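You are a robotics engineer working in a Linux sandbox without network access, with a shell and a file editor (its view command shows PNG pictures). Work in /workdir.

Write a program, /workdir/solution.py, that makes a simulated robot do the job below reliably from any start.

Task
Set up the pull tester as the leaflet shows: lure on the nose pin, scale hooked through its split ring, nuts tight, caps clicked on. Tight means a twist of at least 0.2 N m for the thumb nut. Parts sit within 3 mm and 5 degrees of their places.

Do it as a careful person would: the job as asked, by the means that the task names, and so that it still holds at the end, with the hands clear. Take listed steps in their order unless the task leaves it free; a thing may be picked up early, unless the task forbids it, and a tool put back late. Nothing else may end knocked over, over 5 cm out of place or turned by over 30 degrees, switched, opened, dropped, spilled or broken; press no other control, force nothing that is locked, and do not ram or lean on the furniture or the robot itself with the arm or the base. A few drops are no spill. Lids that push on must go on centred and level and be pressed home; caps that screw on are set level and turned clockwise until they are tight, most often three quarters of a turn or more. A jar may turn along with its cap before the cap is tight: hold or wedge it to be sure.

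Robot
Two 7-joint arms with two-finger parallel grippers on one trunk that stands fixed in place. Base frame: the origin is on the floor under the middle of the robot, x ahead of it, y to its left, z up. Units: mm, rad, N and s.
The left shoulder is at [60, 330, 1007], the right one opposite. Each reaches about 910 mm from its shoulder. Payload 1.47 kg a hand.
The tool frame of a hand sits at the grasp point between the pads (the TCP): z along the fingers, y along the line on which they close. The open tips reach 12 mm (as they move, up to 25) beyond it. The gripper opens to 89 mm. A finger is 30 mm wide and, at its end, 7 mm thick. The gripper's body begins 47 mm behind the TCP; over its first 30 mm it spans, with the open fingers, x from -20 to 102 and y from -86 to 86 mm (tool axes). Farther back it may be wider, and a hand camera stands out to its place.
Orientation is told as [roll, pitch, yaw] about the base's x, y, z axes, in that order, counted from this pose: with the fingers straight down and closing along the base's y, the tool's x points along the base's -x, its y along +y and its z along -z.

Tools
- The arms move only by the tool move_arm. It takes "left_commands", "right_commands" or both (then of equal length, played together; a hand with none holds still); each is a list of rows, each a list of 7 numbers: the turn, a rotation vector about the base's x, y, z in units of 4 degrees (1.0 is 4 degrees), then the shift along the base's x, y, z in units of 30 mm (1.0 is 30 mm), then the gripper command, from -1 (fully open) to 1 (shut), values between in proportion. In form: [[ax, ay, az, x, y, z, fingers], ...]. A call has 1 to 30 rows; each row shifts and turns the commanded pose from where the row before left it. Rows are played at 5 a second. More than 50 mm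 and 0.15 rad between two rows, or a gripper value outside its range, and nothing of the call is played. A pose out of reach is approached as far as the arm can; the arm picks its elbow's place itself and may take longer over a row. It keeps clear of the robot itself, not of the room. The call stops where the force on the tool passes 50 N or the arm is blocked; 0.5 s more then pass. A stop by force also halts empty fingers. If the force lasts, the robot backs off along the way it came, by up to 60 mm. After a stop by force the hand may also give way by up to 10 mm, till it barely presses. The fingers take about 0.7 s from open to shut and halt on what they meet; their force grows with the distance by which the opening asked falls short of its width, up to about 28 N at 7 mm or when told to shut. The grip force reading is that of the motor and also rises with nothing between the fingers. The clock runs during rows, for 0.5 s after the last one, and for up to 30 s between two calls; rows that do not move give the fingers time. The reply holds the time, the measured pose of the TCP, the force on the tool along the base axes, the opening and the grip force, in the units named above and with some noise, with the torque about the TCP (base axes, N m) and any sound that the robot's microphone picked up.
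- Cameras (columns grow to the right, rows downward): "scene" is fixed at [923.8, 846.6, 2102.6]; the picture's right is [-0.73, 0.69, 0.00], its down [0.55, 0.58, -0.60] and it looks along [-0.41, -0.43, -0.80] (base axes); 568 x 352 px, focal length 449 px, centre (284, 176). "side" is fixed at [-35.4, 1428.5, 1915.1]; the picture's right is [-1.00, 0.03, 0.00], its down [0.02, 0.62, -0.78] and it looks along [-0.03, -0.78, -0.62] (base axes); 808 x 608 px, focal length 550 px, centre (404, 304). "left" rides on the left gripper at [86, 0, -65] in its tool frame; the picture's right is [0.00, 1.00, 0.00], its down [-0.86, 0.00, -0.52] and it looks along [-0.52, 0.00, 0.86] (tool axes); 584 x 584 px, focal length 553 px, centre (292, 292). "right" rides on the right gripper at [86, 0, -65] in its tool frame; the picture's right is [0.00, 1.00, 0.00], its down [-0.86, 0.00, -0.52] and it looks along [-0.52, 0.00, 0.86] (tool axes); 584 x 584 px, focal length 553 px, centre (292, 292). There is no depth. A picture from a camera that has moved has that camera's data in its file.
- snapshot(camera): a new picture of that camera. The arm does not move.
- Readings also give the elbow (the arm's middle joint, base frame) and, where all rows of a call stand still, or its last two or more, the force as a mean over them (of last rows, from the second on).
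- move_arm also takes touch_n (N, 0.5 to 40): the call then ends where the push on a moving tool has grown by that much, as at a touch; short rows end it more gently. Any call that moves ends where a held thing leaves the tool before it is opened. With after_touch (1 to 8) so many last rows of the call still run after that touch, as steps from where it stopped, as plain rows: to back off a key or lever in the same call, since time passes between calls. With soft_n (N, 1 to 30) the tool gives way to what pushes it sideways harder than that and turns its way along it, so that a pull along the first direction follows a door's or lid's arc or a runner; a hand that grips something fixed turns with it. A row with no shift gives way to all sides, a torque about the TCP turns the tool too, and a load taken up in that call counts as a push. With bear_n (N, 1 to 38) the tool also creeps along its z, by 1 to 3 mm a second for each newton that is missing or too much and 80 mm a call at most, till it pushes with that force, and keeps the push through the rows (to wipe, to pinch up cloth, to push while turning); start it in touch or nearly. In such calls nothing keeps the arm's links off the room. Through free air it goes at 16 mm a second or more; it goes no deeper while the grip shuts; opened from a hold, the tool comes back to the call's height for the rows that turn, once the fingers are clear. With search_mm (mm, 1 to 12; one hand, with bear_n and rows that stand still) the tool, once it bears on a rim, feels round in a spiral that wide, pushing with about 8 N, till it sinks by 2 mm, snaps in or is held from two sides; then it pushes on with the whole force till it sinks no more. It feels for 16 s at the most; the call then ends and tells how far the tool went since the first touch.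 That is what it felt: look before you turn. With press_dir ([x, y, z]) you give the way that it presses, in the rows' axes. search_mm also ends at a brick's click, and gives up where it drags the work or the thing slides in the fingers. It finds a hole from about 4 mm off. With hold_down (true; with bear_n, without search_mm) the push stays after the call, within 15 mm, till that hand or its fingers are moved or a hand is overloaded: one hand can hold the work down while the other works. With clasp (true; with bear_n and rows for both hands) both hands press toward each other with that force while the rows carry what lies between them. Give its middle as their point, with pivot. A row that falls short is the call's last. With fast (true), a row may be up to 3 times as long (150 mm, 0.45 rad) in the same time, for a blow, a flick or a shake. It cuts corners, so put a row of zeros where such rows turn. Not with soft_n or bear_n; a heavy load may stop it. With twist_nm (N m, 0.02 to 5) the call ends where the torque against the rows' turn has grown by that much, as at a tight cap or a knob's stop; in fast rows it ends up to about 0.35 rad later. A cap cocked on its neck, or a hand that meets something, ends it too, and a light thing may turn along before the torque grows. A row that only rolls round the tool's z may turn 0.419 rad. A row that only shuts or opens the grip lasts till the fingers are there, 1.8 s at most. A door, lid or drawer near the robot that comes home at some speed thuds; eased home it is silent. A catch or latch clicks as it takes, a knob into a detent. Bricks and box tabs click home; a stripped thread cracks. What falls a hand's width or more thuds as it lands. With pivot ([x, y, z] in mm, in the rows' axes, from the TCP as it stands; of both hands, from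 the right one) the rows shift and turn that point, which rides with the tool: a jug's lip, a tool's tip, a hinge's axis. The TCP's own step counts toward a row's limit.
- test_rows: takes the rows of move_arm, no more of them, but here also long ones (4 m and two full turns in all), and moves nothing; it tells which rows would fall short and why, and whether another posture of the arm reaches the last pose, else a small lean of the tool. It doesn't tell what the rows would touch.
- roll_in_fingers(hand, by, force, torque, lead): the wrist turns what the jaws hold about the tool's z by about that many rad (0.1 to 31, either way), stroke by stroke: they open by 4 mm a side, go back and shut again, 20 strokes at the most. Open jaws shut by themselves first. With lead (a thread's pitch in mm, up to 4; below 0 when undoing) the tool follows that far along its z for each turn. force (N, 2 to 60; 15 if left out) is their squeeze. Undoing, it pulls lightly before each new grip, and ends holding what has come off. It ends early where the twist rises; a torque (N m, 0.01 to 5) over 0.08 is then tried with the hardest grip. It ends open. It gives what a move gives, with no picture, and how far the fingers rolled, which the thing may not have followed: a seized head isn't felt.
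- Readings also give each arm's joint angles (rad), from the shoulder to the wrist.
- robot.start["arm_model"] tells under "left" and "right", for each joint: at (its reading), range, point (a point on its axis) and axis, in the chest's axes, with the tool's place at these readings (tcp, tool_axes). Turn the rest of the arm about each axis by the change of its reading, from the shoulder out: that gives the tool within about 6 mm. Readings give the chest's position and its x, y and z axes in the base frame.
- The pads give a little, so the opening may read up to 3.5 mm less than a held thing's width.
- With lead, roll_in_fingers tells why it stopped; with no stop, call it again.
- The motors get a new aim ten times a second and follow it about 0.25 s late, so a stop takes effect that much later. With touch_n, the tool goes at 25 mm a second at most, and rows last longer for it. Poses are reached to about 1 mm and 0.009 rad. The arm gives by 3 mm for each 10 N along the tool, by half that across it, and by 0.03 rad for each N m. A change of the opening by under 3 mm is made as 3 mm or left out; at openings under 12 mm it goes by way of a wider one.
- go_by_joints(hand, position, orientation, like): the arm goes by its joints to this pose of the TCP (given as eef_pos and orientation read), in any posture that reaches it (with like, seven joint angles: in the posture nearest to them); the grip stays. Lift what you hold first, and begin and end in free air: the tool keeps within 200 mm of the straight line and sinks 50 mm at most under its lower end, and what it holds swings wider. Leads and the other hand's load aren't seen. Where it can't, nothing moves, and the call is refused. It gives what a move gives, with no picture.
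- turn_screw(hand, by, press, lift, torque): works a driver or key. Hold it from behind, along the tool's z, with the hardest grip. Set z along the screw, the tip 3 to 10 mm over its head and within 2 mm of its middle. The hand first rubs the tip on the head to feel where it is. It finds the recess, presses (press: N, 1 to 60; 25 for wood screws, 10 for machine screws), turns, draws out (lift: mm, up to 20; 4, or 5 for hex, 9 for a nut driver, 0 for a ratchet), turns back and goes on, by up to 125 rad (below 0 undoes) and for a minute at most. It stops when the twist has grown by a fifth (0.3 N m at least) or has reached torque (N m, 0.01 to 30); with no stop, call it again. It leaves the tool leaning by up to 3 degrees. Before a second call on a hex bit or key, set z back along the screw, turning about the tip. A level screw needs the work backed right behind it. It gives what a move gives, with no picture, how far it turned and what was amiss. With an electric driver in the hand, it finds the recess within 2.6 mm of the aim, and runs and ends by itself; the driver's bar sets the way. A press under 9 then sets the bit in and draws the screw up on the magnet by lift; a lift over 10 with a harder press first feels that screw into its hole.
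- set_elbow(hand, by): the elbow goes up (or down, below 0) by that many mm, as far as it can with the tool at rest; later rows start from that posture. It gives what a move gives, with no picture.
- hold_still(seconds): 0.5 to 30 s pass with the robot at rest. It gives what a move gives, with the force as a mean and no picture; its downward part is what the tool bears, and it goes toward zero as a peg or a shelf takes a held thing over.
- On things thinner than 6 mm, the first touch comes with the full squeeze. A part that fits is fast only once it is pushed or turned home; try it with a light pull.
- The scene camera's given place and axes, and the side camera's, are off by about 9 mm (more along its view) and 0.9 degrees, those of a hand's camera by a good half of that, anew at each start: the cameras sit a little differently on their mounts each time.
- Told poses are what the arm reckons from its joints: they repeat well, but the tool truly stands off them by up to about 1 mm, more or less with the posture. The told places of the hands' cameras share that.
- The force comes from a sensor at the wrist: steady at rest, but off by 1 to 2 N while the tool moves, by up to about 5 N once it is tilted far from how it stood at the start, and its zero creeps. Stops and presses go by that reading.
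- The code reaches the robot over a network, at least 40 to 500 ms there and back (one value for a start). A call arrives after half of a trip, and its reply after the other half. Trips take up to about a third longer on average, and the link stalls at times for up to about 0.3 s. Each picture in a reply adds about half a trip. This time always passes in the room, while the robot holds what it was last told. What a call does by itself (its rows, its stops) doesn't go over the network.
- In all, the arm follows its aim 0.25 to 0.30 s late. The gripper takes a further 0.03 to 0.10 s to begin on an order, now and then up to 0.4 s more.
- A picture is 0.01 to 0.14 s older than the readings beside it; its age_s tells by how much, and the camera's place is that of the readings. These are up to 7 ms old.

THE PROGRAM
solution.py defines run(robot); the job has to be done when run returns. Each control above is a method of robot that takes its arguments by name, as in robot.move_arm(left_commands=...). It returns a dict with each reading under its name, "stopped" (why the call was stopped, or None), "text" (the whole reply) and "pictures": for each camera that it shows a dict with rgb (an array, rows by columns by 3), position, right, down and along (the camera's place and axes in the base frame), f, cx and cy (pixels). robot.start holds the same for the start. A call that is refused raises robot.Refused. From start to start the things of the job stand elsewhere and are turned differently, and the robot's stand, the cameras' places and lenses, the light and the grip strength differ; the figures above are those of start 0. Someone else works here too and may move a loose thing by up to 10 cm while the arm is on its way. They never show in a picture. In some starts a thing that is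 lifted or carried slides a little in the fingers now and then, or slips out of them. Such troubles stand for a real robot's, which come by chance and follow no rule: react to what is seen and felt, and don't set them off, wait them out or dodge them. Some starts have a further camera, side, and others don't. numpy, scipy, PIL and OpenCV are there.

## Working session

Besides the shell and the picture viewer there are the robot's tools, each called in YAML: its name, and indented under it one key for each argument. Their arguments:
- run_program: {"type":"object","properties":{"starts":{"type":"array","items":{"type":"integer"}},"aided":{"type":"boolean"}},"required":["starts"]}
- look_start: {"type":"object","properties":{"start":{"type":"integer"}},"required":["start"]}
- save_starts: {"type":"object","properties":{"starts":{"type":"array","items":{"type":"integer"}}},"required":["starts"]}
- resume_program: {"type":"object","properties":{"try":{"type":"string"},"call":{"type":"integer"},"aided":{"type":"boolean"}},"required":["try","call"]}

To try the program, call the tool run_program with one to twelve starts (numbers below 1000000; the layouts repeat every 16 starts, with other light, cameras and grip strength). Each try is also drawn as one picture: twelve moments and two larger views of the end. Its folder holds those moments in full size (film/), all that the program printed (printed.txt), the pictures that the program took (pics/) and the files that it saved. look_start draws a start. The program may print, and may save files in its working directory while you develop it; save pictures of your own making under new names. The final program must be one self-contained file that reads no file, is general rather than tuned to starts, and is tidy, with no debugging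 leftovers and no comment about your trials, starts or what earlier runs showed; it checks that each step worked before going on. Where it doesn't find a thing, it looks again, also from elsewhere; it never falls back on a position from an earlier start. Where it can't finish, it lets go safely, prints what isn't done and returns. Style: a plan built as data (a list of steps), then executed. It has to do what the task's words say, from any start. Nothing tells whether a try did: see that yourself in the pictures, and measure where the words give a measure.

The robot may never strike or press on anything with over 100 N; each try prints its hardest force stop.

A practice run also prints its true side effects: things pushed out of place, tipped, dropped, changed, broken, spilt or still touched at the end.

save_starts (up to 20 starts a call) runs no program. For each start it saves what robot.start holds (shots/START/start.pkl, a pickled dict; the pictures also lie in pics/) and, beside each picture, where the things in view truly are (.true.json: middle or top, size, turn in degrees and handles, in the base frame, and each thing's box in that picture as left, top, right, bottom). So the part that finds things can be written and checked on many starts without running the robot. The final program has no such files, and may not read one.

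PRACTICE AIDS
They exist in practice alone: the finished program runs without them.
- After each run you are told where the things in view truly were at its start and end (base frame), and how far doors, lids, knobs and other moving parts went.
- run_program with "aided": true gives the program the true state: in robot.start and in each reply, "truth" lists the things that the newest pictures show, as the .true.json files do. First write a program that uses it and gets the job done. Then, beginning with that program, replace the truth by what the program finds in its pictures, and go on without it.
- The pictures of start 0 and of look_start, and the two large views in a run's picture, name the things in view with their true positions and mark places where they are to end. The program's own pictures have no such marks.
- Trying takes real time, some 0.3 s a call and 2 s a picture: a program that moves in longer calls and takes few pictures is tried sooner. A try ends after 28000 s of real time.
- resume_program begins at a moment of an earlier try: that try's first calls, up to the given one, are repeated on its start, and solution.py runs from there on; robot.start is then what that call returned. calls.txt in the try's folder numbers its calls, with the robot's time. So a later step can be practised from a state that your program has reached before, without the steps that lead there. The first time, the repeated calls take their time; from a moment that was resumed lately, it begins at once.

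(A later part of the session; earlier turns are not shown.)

```bash
cd /workdir; cat src/d_search.py
```

```text
# ---------------------------------------------------------------------------
# Finding things by their colours
# ---------------------------------------------------------------------------

# Against the board's grey, as logarithms: lightness, red over green, green over blue; then the spread of each.
COLOURS = {
    'wood': [(0.0, 0.28, 0.40, 0.3, 0.045, 0.06), (-0.35, 0.37, 0.47, 0.5, 0.06, 0.09)],
    'grey': [(-0.03, 0.0, 0.0, 0.1, 0.035, 0.035), (-0.03, 0.0, 0.0, 0.17, 0.035, 0.035)],
    'blue': [(-0.2, -0.10, -0.11, 0.25, 0.05, 0.05)],
    'cloth': [(-0.45, -0.42, -0.10, 0.35, 0.12, 0.07)],
    'white': [(0.9, 0.0, 0.05, 0.2, 0.05, 0.06), (0.3, 0.06, 0.11, 0.4, 0.04, 0.05)],
    'black': [(-1.3, 0.04, 0.03, 0.45, 0.08, 0.09), (-1.4, 0.17, 0.19, 0.35, 0.07, 0.08),
              (-0.65, 0.03, 0.02, 0.22, 0.03, 0.03)],
    'steel': [(-0.8, -0.1, -0.1, 0.5, 0.15, 0.15), (0.6, 0.0, 0.0, 0.5, 0.05, 0.06), (-0.1, 0.06, 0.08, 0.45, 0.06, 0.08)],
    'paper': [(0.45, 0.10, 0.14, 0.3, 0.05, 0.05), (-0.9, -0.02, 0.02, 0.45, 0.12, 0.14)],
    'red': [(-0.65, 1.53, 0.12, 0.4, 0.18, 0.08)],
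    'orange': [(0.2, 0.76, 0.54, 0.2, 0.11, 0.09), (-0.3, 0.93, 0.74, 0.45, 0.09, 0.13)],
    'amber': [(-0.4, 0.64, 0.78, 0.35, 0.13, 0.17), (-0.55, 0.74, 1.1, 0.35, 0.09, 0.18)],
    'brass': [(-0.3, 0.40, 1.2, 0.4, 0.06, 0.2), (0.85, 0.0, 0.6, 0.2, 0.06, 0.3),
              (0.45, 0.18, 1.08, 0.25, 0.12, 0.2), (-1.1, 0.42, 1.05, 0.35, 0.13, 0.32)],
    'dial': [(0.6, 0.14, 0.6, 0.2, 0.07, 0.15), (0.2, 0.27, 0.98, 0.3, 0.08, 0.16), (-0.6, 0.35, 1.0, 0.5, 0.1, 0.3)],
    'yellow': [(0.3, 0.25, 1.15, 0.2, 0.08, 0.22), (-0.25, 0.35, 1.37, 0.45, 0.06, 0.18)],
    'belly': [(-0.25, 0.21, 0.8, 0.35, 0.16, 0.14), (-1.0, 0.1, 0.45, 0.6, 0.15, 0.28)],
    'back': [(-1.3, -0.22, 0.39, 0.45, 0.2, 0.18), (-1.5, 0.0, 0.1, 0.5, 0.1, 0.1)],
}
SHINY = ('brass', 'dial', 'steel')
NEUTRAL = ('grey', 'black')     # their lightness counts against that of the board close by
TABLE_HEIGHT = 740.0
WORKSPACE = ((700, 0), (420, 850))


def colour_odds(view, room):
    """For each colour, a picture of the log odds (within -2 and 2) that a pixel has it."""
    if view.colours is None:
        r, g, b = np.log(np.float32(view.small / view.lens.grey + 0.08)).transpose(2, 0, 1)
        light = (r + g + b) / 3
        plain = np.exp(3 * light - 200 * ((r - g) ** 2 + (g - b) ** 2)) * (light < 0.45)
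        shade = light - cv2.blur(plain * light, (75, 75)) / (cv2.blur(plain, (75, 75)) + 0.02)

        def density(features, row):
            return np.exp(-0.5 * sum(((f - m) / s) ** 2 for f, m, s in zip(features, row, row[3:]))) / math.prod(row[3:])

        likely = {name: sum(density((shade if name in NEUTRAL else light, r - g, g - b), row) for row in rows) / len(rows)
                  for name, rows in COLOURS.items()}
        board, bed = (np.float32(view.cover(thing.shape.solids, thing.T, 2)) for thing in (room.board, room.bed))
        common = {'wood': 1, 'grey': board, 'blue': bed, 'cloth': 0.3 * (1 - board)}
        shares = {name: likely[name] * common.get(name, 0.04) for name in COLOURS}
        total = sum(shares.values())
        view.colours = {name: np.float16(np.clip(np.log((likely[name] + 0.01) / (total - shares[name] + 1)), -2, 2))
                        for name in COLOURS}
        for name in SHINY:
            view.colours[name][(view.small.min(-1) > 175) & (r + g + b > 1.5) & (view.colours[name] < 1)] = 1
        view.colours['any'] = np.zeros(r.shape, np.float16)
    return view.colours


class Grid:
    """Square cells on the table."""

    def __init__(self, middle, half, cell):
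        self.origin, self.cell = np.subtract(middle[:2], half), cell
        self.shape = tuple(int(2 * h / cell) + 1 for h in half)

    def points(self, z):
        cells = np.indices(self.shape).transpose(1, 2, 0)
        return np.dstack([self.origin + cells * self.cell, np.full(self.shape, z)])

    def index(self, points):
        cells = np.rint((points[..., :2] - self.origin) / self.cell).astype(int)
        return np.clip(cells[..., 0], 0, self.shape[0] - 1), np.clip(cells[..., 1], 0, self.shape[1] - 1)

    def chart(self, views, pictures, z):
        """The mean of the views' pictures over the level z, and where it is known; the last channel weighs them."""
        points = self.points(z)
        total = sum(cv2.remap(picture, np.float32(view.project(points) / 2 - 0.25), None, cv2.INTER_LINEAR)
                    for view, picture in zip(views, pictures))
        return total[..., :-1] / np.maximum(total[..., -1:], 1), np.minimum(total[..., -1], 1)


class Ground(Grid):
    """The height of the table and of these things on it."""

    def __init__(self, table, things):
        super().__init__(*WORKSPACE, 1.0)
        self.table, self.grown = table, {0: np.full(self.shape, table, np.float32)}
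        for thing in things:
            for corners, planes in thing.shape.solids:
                self.add(apply(thing.T, corners), planes @ inv(thing.T))
            wires = apply(thing.T, thing.shape.rounds[:, :3])
            np.maximum.at(self.grown[0], self.index(wires), wires[:, 2])

    def add(self, corners, planes):
        cells = np.column_stack(self.index(corners))
        low, high = cells.min(0), cells.max(0) + 1
        inside = np.zeros(high - low, np.uint8)
        cv2.fillConvexPoly(inside, cv2.convexHull(np.int32(cells - low)[:, ::-1]), 1)
        x, y = (self.origin[i] + np.arange(low[i], high[i]) for i in range(2))
        top = np.min([-(a * x[:, None] + b * y + d) / c for a, b, c, d in planes if c > 0.2], axis=0)
        window = self.grown[0][low[0]:high[0], low[1]:high[1]]
        np.maximum(window, inside * np.clip(top, corners[:, 2].min(), corners[:, 2].max()), out=window)

    def height(self, points, grow=0):
        """The height under the points, with all outlines grown (or shrunk) by so many mm."""
        if grow not in self.grown:
            self.grown[grow] = (cv2.dilate if grow > 0 else cv2.erode)(self.grown[0], disc(abs(grow)))
        return self.grown[grow][self.index(points)]

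    def gap(self, points, grow=0):
        """By how much the lowest of the points (last axis but one) clears the ground."""
        return (points[..., 2] - self.height(points, grow)).min(-1)

    def space(self, room):
        """For each cell, how far the bare table or the bare board reaches around it."""
        if 'space' not in self.grown:
            bare = cv2.erode(np.uint8(room.bare), disc(4))[room.grid.index(self.points(0))]
            levels = (bare & (np.abs(self.grown[0] - z) < 0.5) for z in (room.table, room.table + BOARD_THICKNESS))
            self.grown['space'] = sum(cv2.distanceTransform(level, cv2.DIST_L2, 3) for level in levels)
        return self.grown['space']

    def drop(self, points, poses, grow=-4):
        return shifted(poses, -self.gap(apply(poses, points), grow)[..., None] * EZ)


def disc(radius):
    return cv2.getStructuringElement(cv2.MORPH_ELLIPSE, (2 * radius + 1,) * 2)


def slide(chart, template):
    return cv2.filter2D(np.float32(chart), -1, np.float32(template), borderType=cv2.BORDER_CONSTANT)


def find_board(views):
    """The pose of the board, which with the bed on it is the one large thing that is not the table's warm colour."""
    grid, pictures = Grid(*WORKSPACE, 4.0), []
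    for view in views:
        warmth = np.log((view.small[..., 0] + 6.0) / (view.small[..., 2] + 6.0))
        shown = ~view.fingers(6)
        cold = np.clip(np.percentile(warmth[shown], 85) - warmth, 0, 1)
        pictures.append(np.float32(np.dstack([cold * shown, shown])))
    cold, known = grid.chart(views, pictures, TABLE_HEIGHT + 15)
    best, cells = (0, None), Grid((0, 0), (280, 400), grid.cell).points(0)
    for yaw in np.radians(np.arange(-24, 25, 3)):
        local = cells @ rot(yaw * EZ)
        on_board = (np.abs(local[..., :2]) < (120, 350)).all(-1)
        on_bed = (np.abs(local - BED_ON_BOARD)[..., :2] < (50, 180)).all(-1)
        template = 0.66 * on_board + 0.3 * on_bed
        gain = 2 * slide(cold[..., 0], template) - slide(known, template ** 2)
        share = gain.max() / (template ** 2).sum()
        if share > best[0]:
            place = grid.points(TABLE_HEIGHT + BOARD_THICKNESS)[np.unravel_index(gain.argmax(), gain.shape)]
            best = (share, pose(place, rot(yaw * EZ)))
    return best[1] if best[0] > 0.45 else None


def board_grey(views, board, bed):
    points = apply(board.T, board.shape.patches[(board.shape.colours == 'grey') & (board.shape.patches[:, 5] > 0), :3])
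    samples = []
    for view in views:
        pixels = view.project(points)
        u, v = (pixels[view.inside(pixels, 10) & ~view.hidden(points, [bed])] / 2).astype(int).T
        samples.append(view.small[v, u])
    return np.median(np.vstack(samples), axis=0)


class Room:
    """All that has been found: the furniture of the job, the parts, and the stretch of table that parts may lie on."""

    def __init__(self, board, bed):
        self.board, self.bed, self.things = board, bed, [board, bed]
        self.table = board.T[2, 3] - BOARD_THICKNESS
        self.grid = Grid(*WORKSPACE, 4.0)
        self.bare = np.ones(self.grid.shape, bool)

    def without(self, thing):
        return [other for other in self.things if other is not thing]

    def fixed(self):
        return [thing for thing in self.things if thing.home is not None or not thing.kind.holds]

    def loose(self):
        return [thing for thing in self.things if thing.home is None and thing.kind.holds]

    def level(self):
        """Takes the heights of board, table and leaflet from the bed, whose edges are the sharpest."""
        self.table = self.bed.T[2, 3] - BED_THICKNESS - BOARD_THICKNESS
        for thing in self.without(self.bed):
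            thing.T[2, 3] = self.table + BOARD_THICKNESS * (thing is self.board)

    def add_leaflet(self, views):
        behind = self.board.T @ pose([(255, y, -BOARD_THICKNESS) for y in (-120, 0, 120)])
        leaflet = Thing(LEAFLET, Search(LEAFLET, views, self, []).climb(behind, 22, 0.06, 0, 11)[0])
        fit(views, {leaflet: [5, 5, 0.01, 1e-4, 1e-4, 0.03]}, self.things, ROUGH)
        self.things.append(leaflet)

    def chart_table(self, views):
        """Keeps the board and the wood around it, and so leaves out the floor, the wall and large things."""
        pictures = []
        for view in views:
            shown = ~np.any([view.fingers(2)] + [view.cover(thing.shape.solids, thing.T, 2) for thing in self.fixed()], 0)
            pictures.append(np.float32(np.dstack([(colour_odds(view, self)['wood'] > 0) * shown, shown])))
        wood = self.grid.chart(views, pictures, self.table)[0][..., 0] > 0.4
        wood = cv2.morphologyEx(np.uint8(wood), cv2.MORPH_OPEN, disc(2)) > 0
        on_board = (np.abs(apply(inv(self.board.T), self.grid.points(0))[..., :2]) < (135, 365)).all(-1)
        self.bare = cv2.erode(cv2.morphologyEx(np.uint8(wood | on_board), cv2.MORPH_CLOSE, disc(12)), disc(1)) > 0

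    def off_table(self, view):
        v, u = np.indices(view.small.shape[:2]) * 2 + 0.5
        rays = np.dstack([u - view.centre[0], v - view.centre[1], np.full(u.shape, view.f)]) @ view.T[:3, :3].T
        hits = view.eye + rays * (self.table - view.eye[2]) / np.minimum(rays[..., 2:], -1)
        return ~self.bare[self.grid.index(hits)]


class Search:
    """What some views say about where a part of one kind may be, the other things being where they are.

    Parts that are fitted higher over the bed than `level` lie on it, and not under it."""

    def __init__(self, kind, views, room, others, level=math.inf):
        self.kind, self.room, self.others = kind, room, others
        self.ground = Ground(room.table, [thing for thing in room.fixed()
                                          if thing in others and (thing.home is None or thing.home[2, 3] < level)])
        self.names, codes = np.unique(kind.shape.colours, return_inverse=True)
        self.random = np.random.default_rng(0)
        areas, count = kind.shape.patches[:, 6], 2000 if kind is LEAFLET else 240
        picked = np.searchsorted(np.cumsum(areas), (np.arange(count) + self.random.random(count)) / count * areas.sum())
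        self.patches, self.codes, self.area = kind.shape.patches[picked], codes[picked], areas.sum() / count
        self.pictures = {view: self.evidence(view) for view in views}

    def evidence(self, view):
        """The odds for each of the part's colours, and as last channel how much a pixel counts."""
        odds = colour_odds(view, self.room)
        picture = np.float32(np.dstack([odds[name] for name in self.names] + [odds['any'] + 1]))
        for thing in self.others:
            if thing.kind is not BOARD and view.inside(view.project(thing.middle), -400):
                taken = view.cover(thing.shape.solids[thing.kind is BED:], thing.T, 2)
                if thing in self.room.fixed() and thing.kind is not LEAFLET:
                    theirs = np.max([odds[name][taken] for name in set(thing.shape.colours) - {'any'}], axis=0)
                    taken[taken] = theirs > picture[taken, :-1][:, self.names != 'any'].max(-1) - 1
                picture[taken] = np.append(np.full(len(self.names), -0.1), 0.2)
        picture[view.fingers(2) | self.room.off_table(view)] = 0
        picture[[0, -1]] = picture[:, [0, -1]] = 0
        return picture

    def seeing(self, points):
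        return [view for view in self.pictures if view.inside(view.project(points), 5).any()]

    def weigh(self, poses):
        """For each pose: the mean odds over what shows, the area that a view shows, and the share that is seen."""
        points = apply(poses, self.patches[:, :3])
        normals = self.patches[:, 3:6] @ np.swapaxes(poses[..., :3, :3], -1, -2)
        odds, area, looks = np.zeros((3,) + points.shape[:-1])
        for view in self.seeing(points[..., ::24, :]):
            facing = np.maximum(dot(normals, unit(view.eye - points)), 0) * self.area
            u, v = np.moveaxis(np.clip(view.project(points) / 2 + 0.25, 0, view.size // 2 - 1).astype(int), -1, 0)
            counts = self.pictures[view][v, u, -1]
            odds += self.pictures[view][v, u, self.codes] * facing
            area += counts * facing
            looks += counts
        odds, area = dot(odds, 1 / np.maximum(looks, 1)), dot(area, 1 / np.maximum(looks, 1))
        return odds / np.maximum(area, 1), area, np.minimum(looks, 1).mean(-1)

    def score(self, poses):
        odds, area, _ = self.weigh(poses)
        return np.sqrt(area) * (odds - 1 + np.cos(self.kind.leaning(poses)))

    def climb(self, poses, shift, turn, tilt, rounds):
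        """Improves each pose by trying many near it, and nearer with each round. Returns them best first."""
        parents = np.repeat(poses[:, None], 4, axis=1)
        for narrow in 0.75 ** np.arange(rounds):
            tried = np.tile(parents, (1, 9, 1, 1))
            steps = self.random.normal(size=tried.shape[:2] + (6,)) * narrow * [shift, shift, 0, tilt, tilt, turn]
            steps *= self.random.random(steps.shape) < 0.6
            steps[:, :4] = 0
            tried = shifted(turned(tried, steps[..., 3:], apply(tried, self.kind.middle)), steps[..., :3])
            tried = self.ground.drop(self.kind.shape.skin, tried)
            scores = self.score(tried)
            parents = np.take_along_axis(tried, np.argsort(-scores, axis=1)[:, :4, None, None], axis=1)
        return parents[np.argsort(-scores.max(1)), 0]

    def guesses(self, middle, half):
        """The part lying in each of its ways, turned to fit best, at the strongest patches of its telling colours."""
        kind, grid = self.kind, Grid(middle, half, 4.0)
        telling = ~np.isin(self.names, ('any', 'steel'))
        marked = self.patches[telling[self.codes], :3]
        anchor, size = marked.mean(0), norm(marked.std(0))
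        pictures = [np.dstack([np.maximum(picture[..., :-1][..., telling].max(-1), 0), picture[..., -1]])
                    for picture in self.pictures.values()]
        chart = grid.chart(self.pictures, pictures, self.room.table + 20)[0][..., 0]
        heat = cv2.GaussianBlur(chart, (0, 0), 0.6 * size / grid.cell, borderType=cv2.BORDER_CONSTANT)
        peaks = np.argwhere((heat == cv2.dilate(heat, disc(4))) & (heat > max(0.08, 0.3 * heat.max())))
        found = []
        for peak in sorted(peaks, key=lambda peak: -heat[tuple(peak)])[:5]:
            R = rot(np.outer(np.arange(24) * PI / 12, EZ)) @ np.array(kind.rests)[:, None]
            poses = self.ground.drop(kind.shape.skin, pose(np.append(grid.origin + grid.cell * peak, 0) - R @ anchor, R))
            scores = self.score(poses)
            found += [(row.max(), turns[row.argmax()]) for row, turns in zip(scores, poses)]
        return np.array([T for _, T in sorted(found, key=lambda pair: -pair[0])[:8]]).reshape(-1, 4, 4)

    def rested(self, T):
        """The pose that the part tips into from this one, its middle staying over the same spot."""
        turns = np.arange(13) * 2.4
        ways = np.column_stack([np.cos(turns), np.sin(turns), 0 * turns]) * (turns > 0)[:, None]
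        angle = 0.06
        for _ in range(30):
            tried = self.ground.drop(self.kind.shape.cloud, turned(T, angle * ways, apply(T, self.kind.middle)), -1)
            best = (apply(tried, self.kind.middle)[:, 2] + 0.02 * (turns > 0)).argmin()
            T, angle, ways = tried[best], angle * (1 if best else 0.5), ways @ rot(0.3 * EZ)
            if angle < 0.01:
                break
        return T

    def sharpen(self, T, passes, resting):
        """The part fitted to the edges near that pose, with marks for the fit."""
        thing = Thing(self.kind, self.rested(self.kind.levelled(T)) if resting else T)
        views = self.seeing(apply(T, thing.shape.hull))
        flat = resting and self.kind.leaning(thing.T) < 0.04
        if flat:
            thing.T = self.ground.drop(thing.shape.cloud, self.kind.levelled(thing.T), -1)
        rise, tilt = (0.2, 0.002) if flat else (0.7, 0.04) if resting else (2, 0.1)
        fit(views, {thing: [3, 3, rise, tilt, tilt, 0.2]}, self.others, passes)
        borne, due = support(views, thing, self.others)
        odds, area, thing.seen = self.weigh(thing.T)
        cloud = apply(thing.T, thing.shape.cloud)
        afloat = max(self.ground.gap(cloud, -1), -self.ground.gap(cloud, -4))
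        thing.odds, thing.borne = odds, borne / max(due, 1)
        thing.merit = (((1 + 0.06 * resting) * borne - 0.33 * due) / max(len(views), 1) + 0.015 * odds * area
                       - 2 * np.clip(afloat - 1, 0, 3) + 2 * thing.T[2, 2])
        return thing

    def settle(self, poses):
        """The best of these poses and of others turned from it, or None if it does not look like the part."""
        def best_of(poses, ways, *rivals):
            things = [self.sharpen(T, ROUGH[1:] + FINE, resting) for T in poses for resting in ways]
            return max(things + list(rivals), key=operator.attrgetter('merit'))

        best = best_of(poses, (False, True))
        if best.odds > 0 and (self.kind.leaning(best.T) > 0.04 or best.borne < 0.55):
            best = best_of([best.T @ shake for shake in self.kind.shakes], [False], best)
        best = best_of([best.T @ twin for twin in self.kind.twins], [self.kind.leaning(best.T) < 0.04], best)
        best = best_of([best.T], (False, True), best)
        return best if self.likely(best) else None

    @staticmethod
    def likely(thing):
        return thing.odds > min(0.3, 1.8 - 4 * thing.borne) and thing.borne > 0.25

    def find(self, middle, half, known=()):
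        poses = self.guesses(middle, half)
        if len(poses):
            poses = self.climb(self.climb(poses, 6, 0.2, 0.2, 3)[:4], 3, 0.12, 0.15, 8)
            scores = self.score(poses)
            poses = poses[scores >= scores[0] - 0.3 * abs(scores[0])]
        poses = [*poses, *known]
        return self.settle(poses) if poses else None


def confirm(thing, view, room):
    """Whether one more view shows the part where its earlier views did; if so, it is fitted to them all."""
    others, again = room.without(thing), Thing(thing.kind, thing.T)
    tilt = 0.03 if thing.kind.leaning(thing.T) > 0.02 else 0.002
    fit(thing.views + [view], {again: [1, 1, 0.3, tilt, tilt, 0.02]}, others, ROUGH[1:] + FINE)
    fit([view], {again: [0.5, 0.5, 0.1, 0.002, 0.002, 0.005]}, others, ROUGH[2:] + FINE)
    borne, due = support([view], again, others)
    odds = Search(thing.kind, [view], room, others).weigh(again.T)[0]
    thing.T = again.T
    return odds > 0 and borne > 0.15 * due


def find_in_hand(view, thing, others):
    """The pose of a held part. It counts as slid or turned between the pads only where the picture clearly says so."""
    axes, pads = view.tool[:3, :3], apply(view.tool, 16 * EZ)
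    roll = 0.05 if thing.kind is LURE else 0.008

    def fitted(T, spreads, passes):
        guess = Thing(thing.kind, T)
        fit([view], {guess: spreads}, others, passes, axes, lying=False)
        borne, due = support([view], guess, others)
        return borne / (due + 15), due, guess.T

    share, due, still = fitted(thing.T, [0.5, 0.3, 0.5, roll, 0.01, roll], ROUGH[2:] + FINE)
    slid = max((fitted(shifted(turned(thing.T, axes @ (0, turn, 0), pads), axes @ (x, 0, z)),
                       [1.5, 0.4, 1.5, roll, 0.03, roll], ROUGH + FINE)
                for x, z, turn in np.vstack([np.zeros(3), np.diag([4, 4, 0.15]), -np.diag([4, 4, 0.15])])),
               key=operator.itemgetter(0))
    return slid[2] if slid[0] > share + 0.1 and due > 35 else still
```

```bash
cd /workdir; cat src/e_arm.py src/b2_hand.py
```

```text
# ---------------------------------------------------------------------------
# The arms
# ---------------------------------------------------------------------------

class Setback(Exception):
    """Something did not go as it should; the step is taken up again from a new look."""


class Miss(Setback):
    """The fingers can't get hold of the part as it lies."""


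class Slip(Setback):
    """The part has left the fingers."""


class Impasse(Exception):
    """The job can't go on."""


DOWN = np.diag([-1.0, 1.0, -1.0])
SHOULDER = (60, 330, 0)
LINKS = np.array([(0, 0, 0), (0, 0, 293), (52.5, 0, 0), (-77.5, 0, 342.5), (0, 0, 0), (-76, 0, 97), (0, 0, 149.8)])
REACH = 642.0               # of the wrist from the shoulder
STEEPEST = 1.1              # lean of the tool
CARRY_HEIGHT = 115.0        # over the table, for the lowest point of a hand and its load
QUICK, STEADY, SLOW = 40.0, 5.0, 1.5      # mm in a row


class Arm:
    def __init__(self, robot, name, readings):
        self.robot, self.name, self.readings = robot, name, readings
        self.side = 1 if name == 'left' else -1
        self.shoulder = readings['chest position'] + np.multiply(SHOULDER, (1, self.side, 1))
        self.lens = Lens()
        self.opening, self.parked, self.snapped = WIDEST, False, False
        self.held = self.grip = None        # the thing in the fingers, and its pose in the tool's frame

    # -- geometry, for postures with the elbow straight up

    def joints(self, T):
        """The joint angles for these poses of the tool, and the wrist's distance from the shoulder."""
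        upper, fore = LINKS[1] + LINKS[2], LINKS[3]
        a, b, z = norm(upper), norm(fore), T[..., :3, 2]
        flange = T[..., :3, 3] - (LINKS[5] + LINKS[6])[2] * z - self.shoulder
        along = unit(flange)
        for _ in range(8):
            aside = unit(dot(along, z)[..., None] * z - along)
            wrist = flange - LINKS[5, 0] * aside
            span = np.clip(norm(wrist), 100, a + b - 0.01)
            heading, slope = np.arctan2(wrist[..., 1], wrist[..., 0]), np.arccos(unit(wrist)[..., 2])
            lift = slope - np.arccos((a * a + span ** 2 - b * b) / (2 * a * span)) - math.atan2(upper[0], upper[2])
            drop = slope + np.arccos((b * b + span ** 2 - a * a) / (2 * b * span)) - math.atan2(fore[0], fore[2])
            along = np.stack([np.sin(drop) * np.cos(heading), np.sin(drop) * np.sin(heading), np.cos(drop)], -1)
        elbow, bend, x = np.stack([-np.sin(heading), np.cos(heading), 0 * heading], -1), np.cross(z, aside), T[..., :3, 0]
        twist = np.arctan2(dot(np.cross(elbow, bend), along), dot(elbow, bend))
        roll = np.arctan2(dot(np.cross(x, aside), z), -dot(aside, x))
        return np.stack([-self.side * heading, lift, 0 * lift, drop - lift, -self.side * twist,
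                         np.arccos(np.clip(dot(along, z), -1, 1)), -self.side * roll], -1), norm(wrist)

    def tool(self, joints):
        T = pose(self.shoulder)
        for i, link in enumerate(LINKS):
            T = T @ pose(R=rot(joints[..., i, None] * (EY if i % 2 else -self.side * EZ))) @ pose(link)
        return T @ pose(R=rot(PI * EZ))

    def strain(self, T):
        """A cost for each pose of the tool: it grows near the arm's limits and is infinite beyond them."""
        q, span = self.joints(T)
        left = np.min([(REACH - span) / 30, (span - 260) / 60, (2.85 - np.abs(q[..., 6])) / 0.4,
                       (q[..., 5] - 0.25) / 0.25, (2.6 - q[..., 5]) / 0.3, (1.9 - np.abs(q[..., 4])) / 0.5], axis=0)
        return np.where(left > 0, np.maximum(1 - left, 0), np.inf)

    def raised(self, T, rise):
        """That pose so much higher, and drawn in toward the shoulder as far as the reach needs it."""
        T = shifted(T, rise * EZ)
        for _ in range(40):
            if self.joints(T)[1] > REACH:
                T = shifted(T, 3 * unit((self.shoulder - T[:3, 3]) * (1, 1, 0)))
        return T

    def outline(self):
        """Points on the hand and on its load, in the tool's frame."""
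        load = [apply(self.grip, self.held.shape.skin)] if self.held else []
        return np.vstack([hand_outline(18, round(self.read('gripper_width') / 10 + 0.4) * 10)] + load)

    def above(self, T, table):
        return self.raised(T, max(0.0, table + CARRY_HEIGHT - apply(T, self.outline())[:, 2].min()))

    # -- readings

    def read(self, what):
        return np.array(self.readings[f'{self.name}_{what}'], float)

    @property
    def T(self):
        return pose(self.read('eef_pos') + self.lens.shift,
                    Rotation.from_euler('xyz', self.read('orientation')).as_matrix() @ DOWN)

    def listen(self, reply):
        self.snapped |= 'snap' in reply['text'].partition('heard')[2]
        return reply

    def look(self):
        picture = self.listen(self.robot.snapshot(camera=self.name))['pictures'][self.name]
        return View(picture, self.lens, self.lens.tool(picture, self.read('eef_pos')), self.read('gripper_width'))

    # -- moves

    def call(self, control, **arguments):
        """Runs a control, and tells whether it was stopped."""
        self.parked = False
        self.readings.update(self.listen(control(**arguments)))
        if self.held:
            self.held.T = self.T @ self.grip
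            if self.read('gripper_width') < min(hold[1] for hold in self.held.kind.holds) * 0.5:
                thing, self.held = self.held, None
                raise Slip(f'the {thing.kind.name} slipped out of the fingers')
        return bool(self.readings['stopped'])

    def play(self, poses, **options):
        """Plays one row for each pose, and tells whether they were stopped."""
        grip = 1 - 2 * self.opening / WIDEST
        rows = [np.round([*rotvec(B[:3, :3] @ A[:3, :3].T) / math.radians(4), *(B - A)[:3, 3] / 30, grip], 5).tolist()
                for A, B in itertools.pairwise([self.T, *poses])]
        return any(self.call(self.robot.move_arm, **{f'{self.name}_commands': rows[i:i + 30]}, **options)
                   for i in range(0, len(rows), 30))

    def stay(self, rows=1, **options):
        return self.play([self.T] * rows, **options)

    def follow(self, legs, **options):
        """Goes in straight lines through (pose, mm in a row) pairs, and tells whether it was stopped."""
        poses, at = [], self.T
        for T, pace in legs:
            turn, shift = rotvec(T[:3, :3] @ at[:3, :3].T), T[:3, 3] - at[:3, 3]
            count = math.ceil(max(norm(shift) / pace, norm(turn) / min(0.14, pace / 50), 0.1))
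            poses += [pose(at[:3, 3] + share * shift, rot(share * turn) @ at[:3, :3])
                      for share in np.arange(1, count + 1) / count]
            at = T
        return self.play(poses, **options)

    def move(self, *legs, **options):
        if self.follow(legs, **options):
            raise Setback('the hand met something on its way')

    def fingers(self, opening):
        self.opening = min(opening, WIDEST)
        self.stay()

    def clearance(self, route, ground):
        """By how much the hand and its load clear the room when the joints turn evenly from pose to pose."""
        ends = np.vstack([self.read('joint angles'), self.joints(np.array(route))[0]])
        path = np.linspace(ends[:-1], ends[1:], 16).reshape(-1, 7)
        points = apply(self.tool(path), self.outline())
        return min(ground.gap(points, 20).min(), points[..., 2].min() - ground.table - 75)

    def travel(self, T, ground):
        """Goes there through free air: straight, or else by way of higher poses."""
        def back(T):
            return self.raised(shifted(T, -120 * EX * (T[0, 3] > 500)), 130)

        routes = [[T], [self.raised(self.T, 50), T], [self.raised(T, 50), T], [back(T), T], [back(self.T), T],
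                  [self.raised(self.T, 70), self.raised(T, 70), T], [back(self.T), back(T), T]]
        routes = [route for route in routes if len(route) == 1 or np.isfinite(self.strain(np.array(route[:-1]))).all()]
        for stop in max(routes, key=lambda route: min(self.clearance(route, ground), 15) - 2 * len(route)):
            self.swing_to(stop)
        self.stay()

    def swing_to(self, T):
        """Turns the joints evenly till the tool has this pose."""
        joints, angles = self.joints(T)[0], Rotation.from_matrix(T[:3, :3] @ DOWN).as_euler('xyz')
        try:
            stopped = self.call(self.robot.go_by_joints, hand=self.name, position=(T[:3, 3] - self.lens.shift).tolist(),
                                orientation=angles.tolist(), like=joints.tolist())
        except self.robot.Refused:
            count = 2 + int(np.abs(joints - self.read('joint angles')).max() / 0.1)
            way = self.tool(np.linspace(self.read('joint angles'), joints, count))[1:-1]
            stopped = self.follow([(stop, QUICK) for stop in (*way, T)])
        if stopped:
            raise Setback('the arm was stopped on its way')

    def park(self, ground):
        if not self.parked:
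            self.travel(pose(self.shoulder + (330, 60 * self.side, 80), rot(PI * EZ) @ DOWN), ground)
            self.parked = True


# ---------------------------------------------------------------------------
# The hand and the arm's geometry
# ---------------------------------------------------------------------------

WIDEST = 89.0


def fingertip(opening):
    """How far the fingers end beyond the TCP; they swing on links 55 mm long."""
    return np.sqrt(55 ** 2 - (opening / 2 - 9) ** 2) - 30


def finger_boxes(closed, opened):
    """The room that the +y finger takes between two openings, as x, y and z ranges in the tool's frame."""
    near, far = closed / 2, opened / 2
    tip = max(fingertip(closed), fingertip(opened))
    return np.array([[(-15, 15), (near, far + 6.3), (tip - 47, tip)],
                     [(-9, 9), (near + 6, far + 12.3), (tip - 50, tip - 11.5)],
                     [(-14, 14), (near + 2, far + 18), (-55, tip - 43)],
                     [(-8, 8), (near + 15, far + 30), (-80, tip - 52)],
                     [(-8, 8), (near + 30, far + 51), (-90, tip - 62)]])


@functools.cache
def finger_shape(opening):
    s = Shape(20)
    for xs, ys, zs in finger_boxes(opening - 0.8, opening + 1.5)[:4]:
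        for i in SIDES:
            s.box(xs * 1.05, ys * i, zs + 0.8, 'black')
    return s.done()


BODY_BOXES = np.array([[(-22, 32), (-53, 53), (-100, -47)], [(-37, 37), (-53, 53), (-165, -100)],
                       [(-56, -28), (-19, 19), (-124, -84)], [(72, 112), (-17, 17), (-105, -64)],
                       [(30, 80), (-6, 6), (-135, -90)], [(-55, 55), (-55, 55), (-300, -165)]])


def hand_boxes(closed, opened):
    """The four boxes of the fingers' ends, then those of the rest of the hand."""
    return np.array([box * [[1], [i], [1]] for box in finger_boxes(closed, opened) for i in SIDES] + list(BODY_BOXES))


def box_points(boxes, step):
    s = Shape(step)
    for box in boxes:
        s.box(*box, 'black')
    return s.done().cloud


@functools.cache
def hand_points(closed, opened):
    """Points on the fingers' ends, and points on the rest of the hand."""
    boxes = hand_boxes(closed, opened)
    return box_points(boxes[:4], 4), np.vstack([box_points(boxes[4:-1], 13), box_points(boxes[-1:], 25)])


@functools.cache
def hand_outline(closed=WIDEST, opened=WIDEST):
    """The corners of the hand."""
    return np.array([corner for box in hand_boxes(closed, opened) for corner in itertools.product(*box)])
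```

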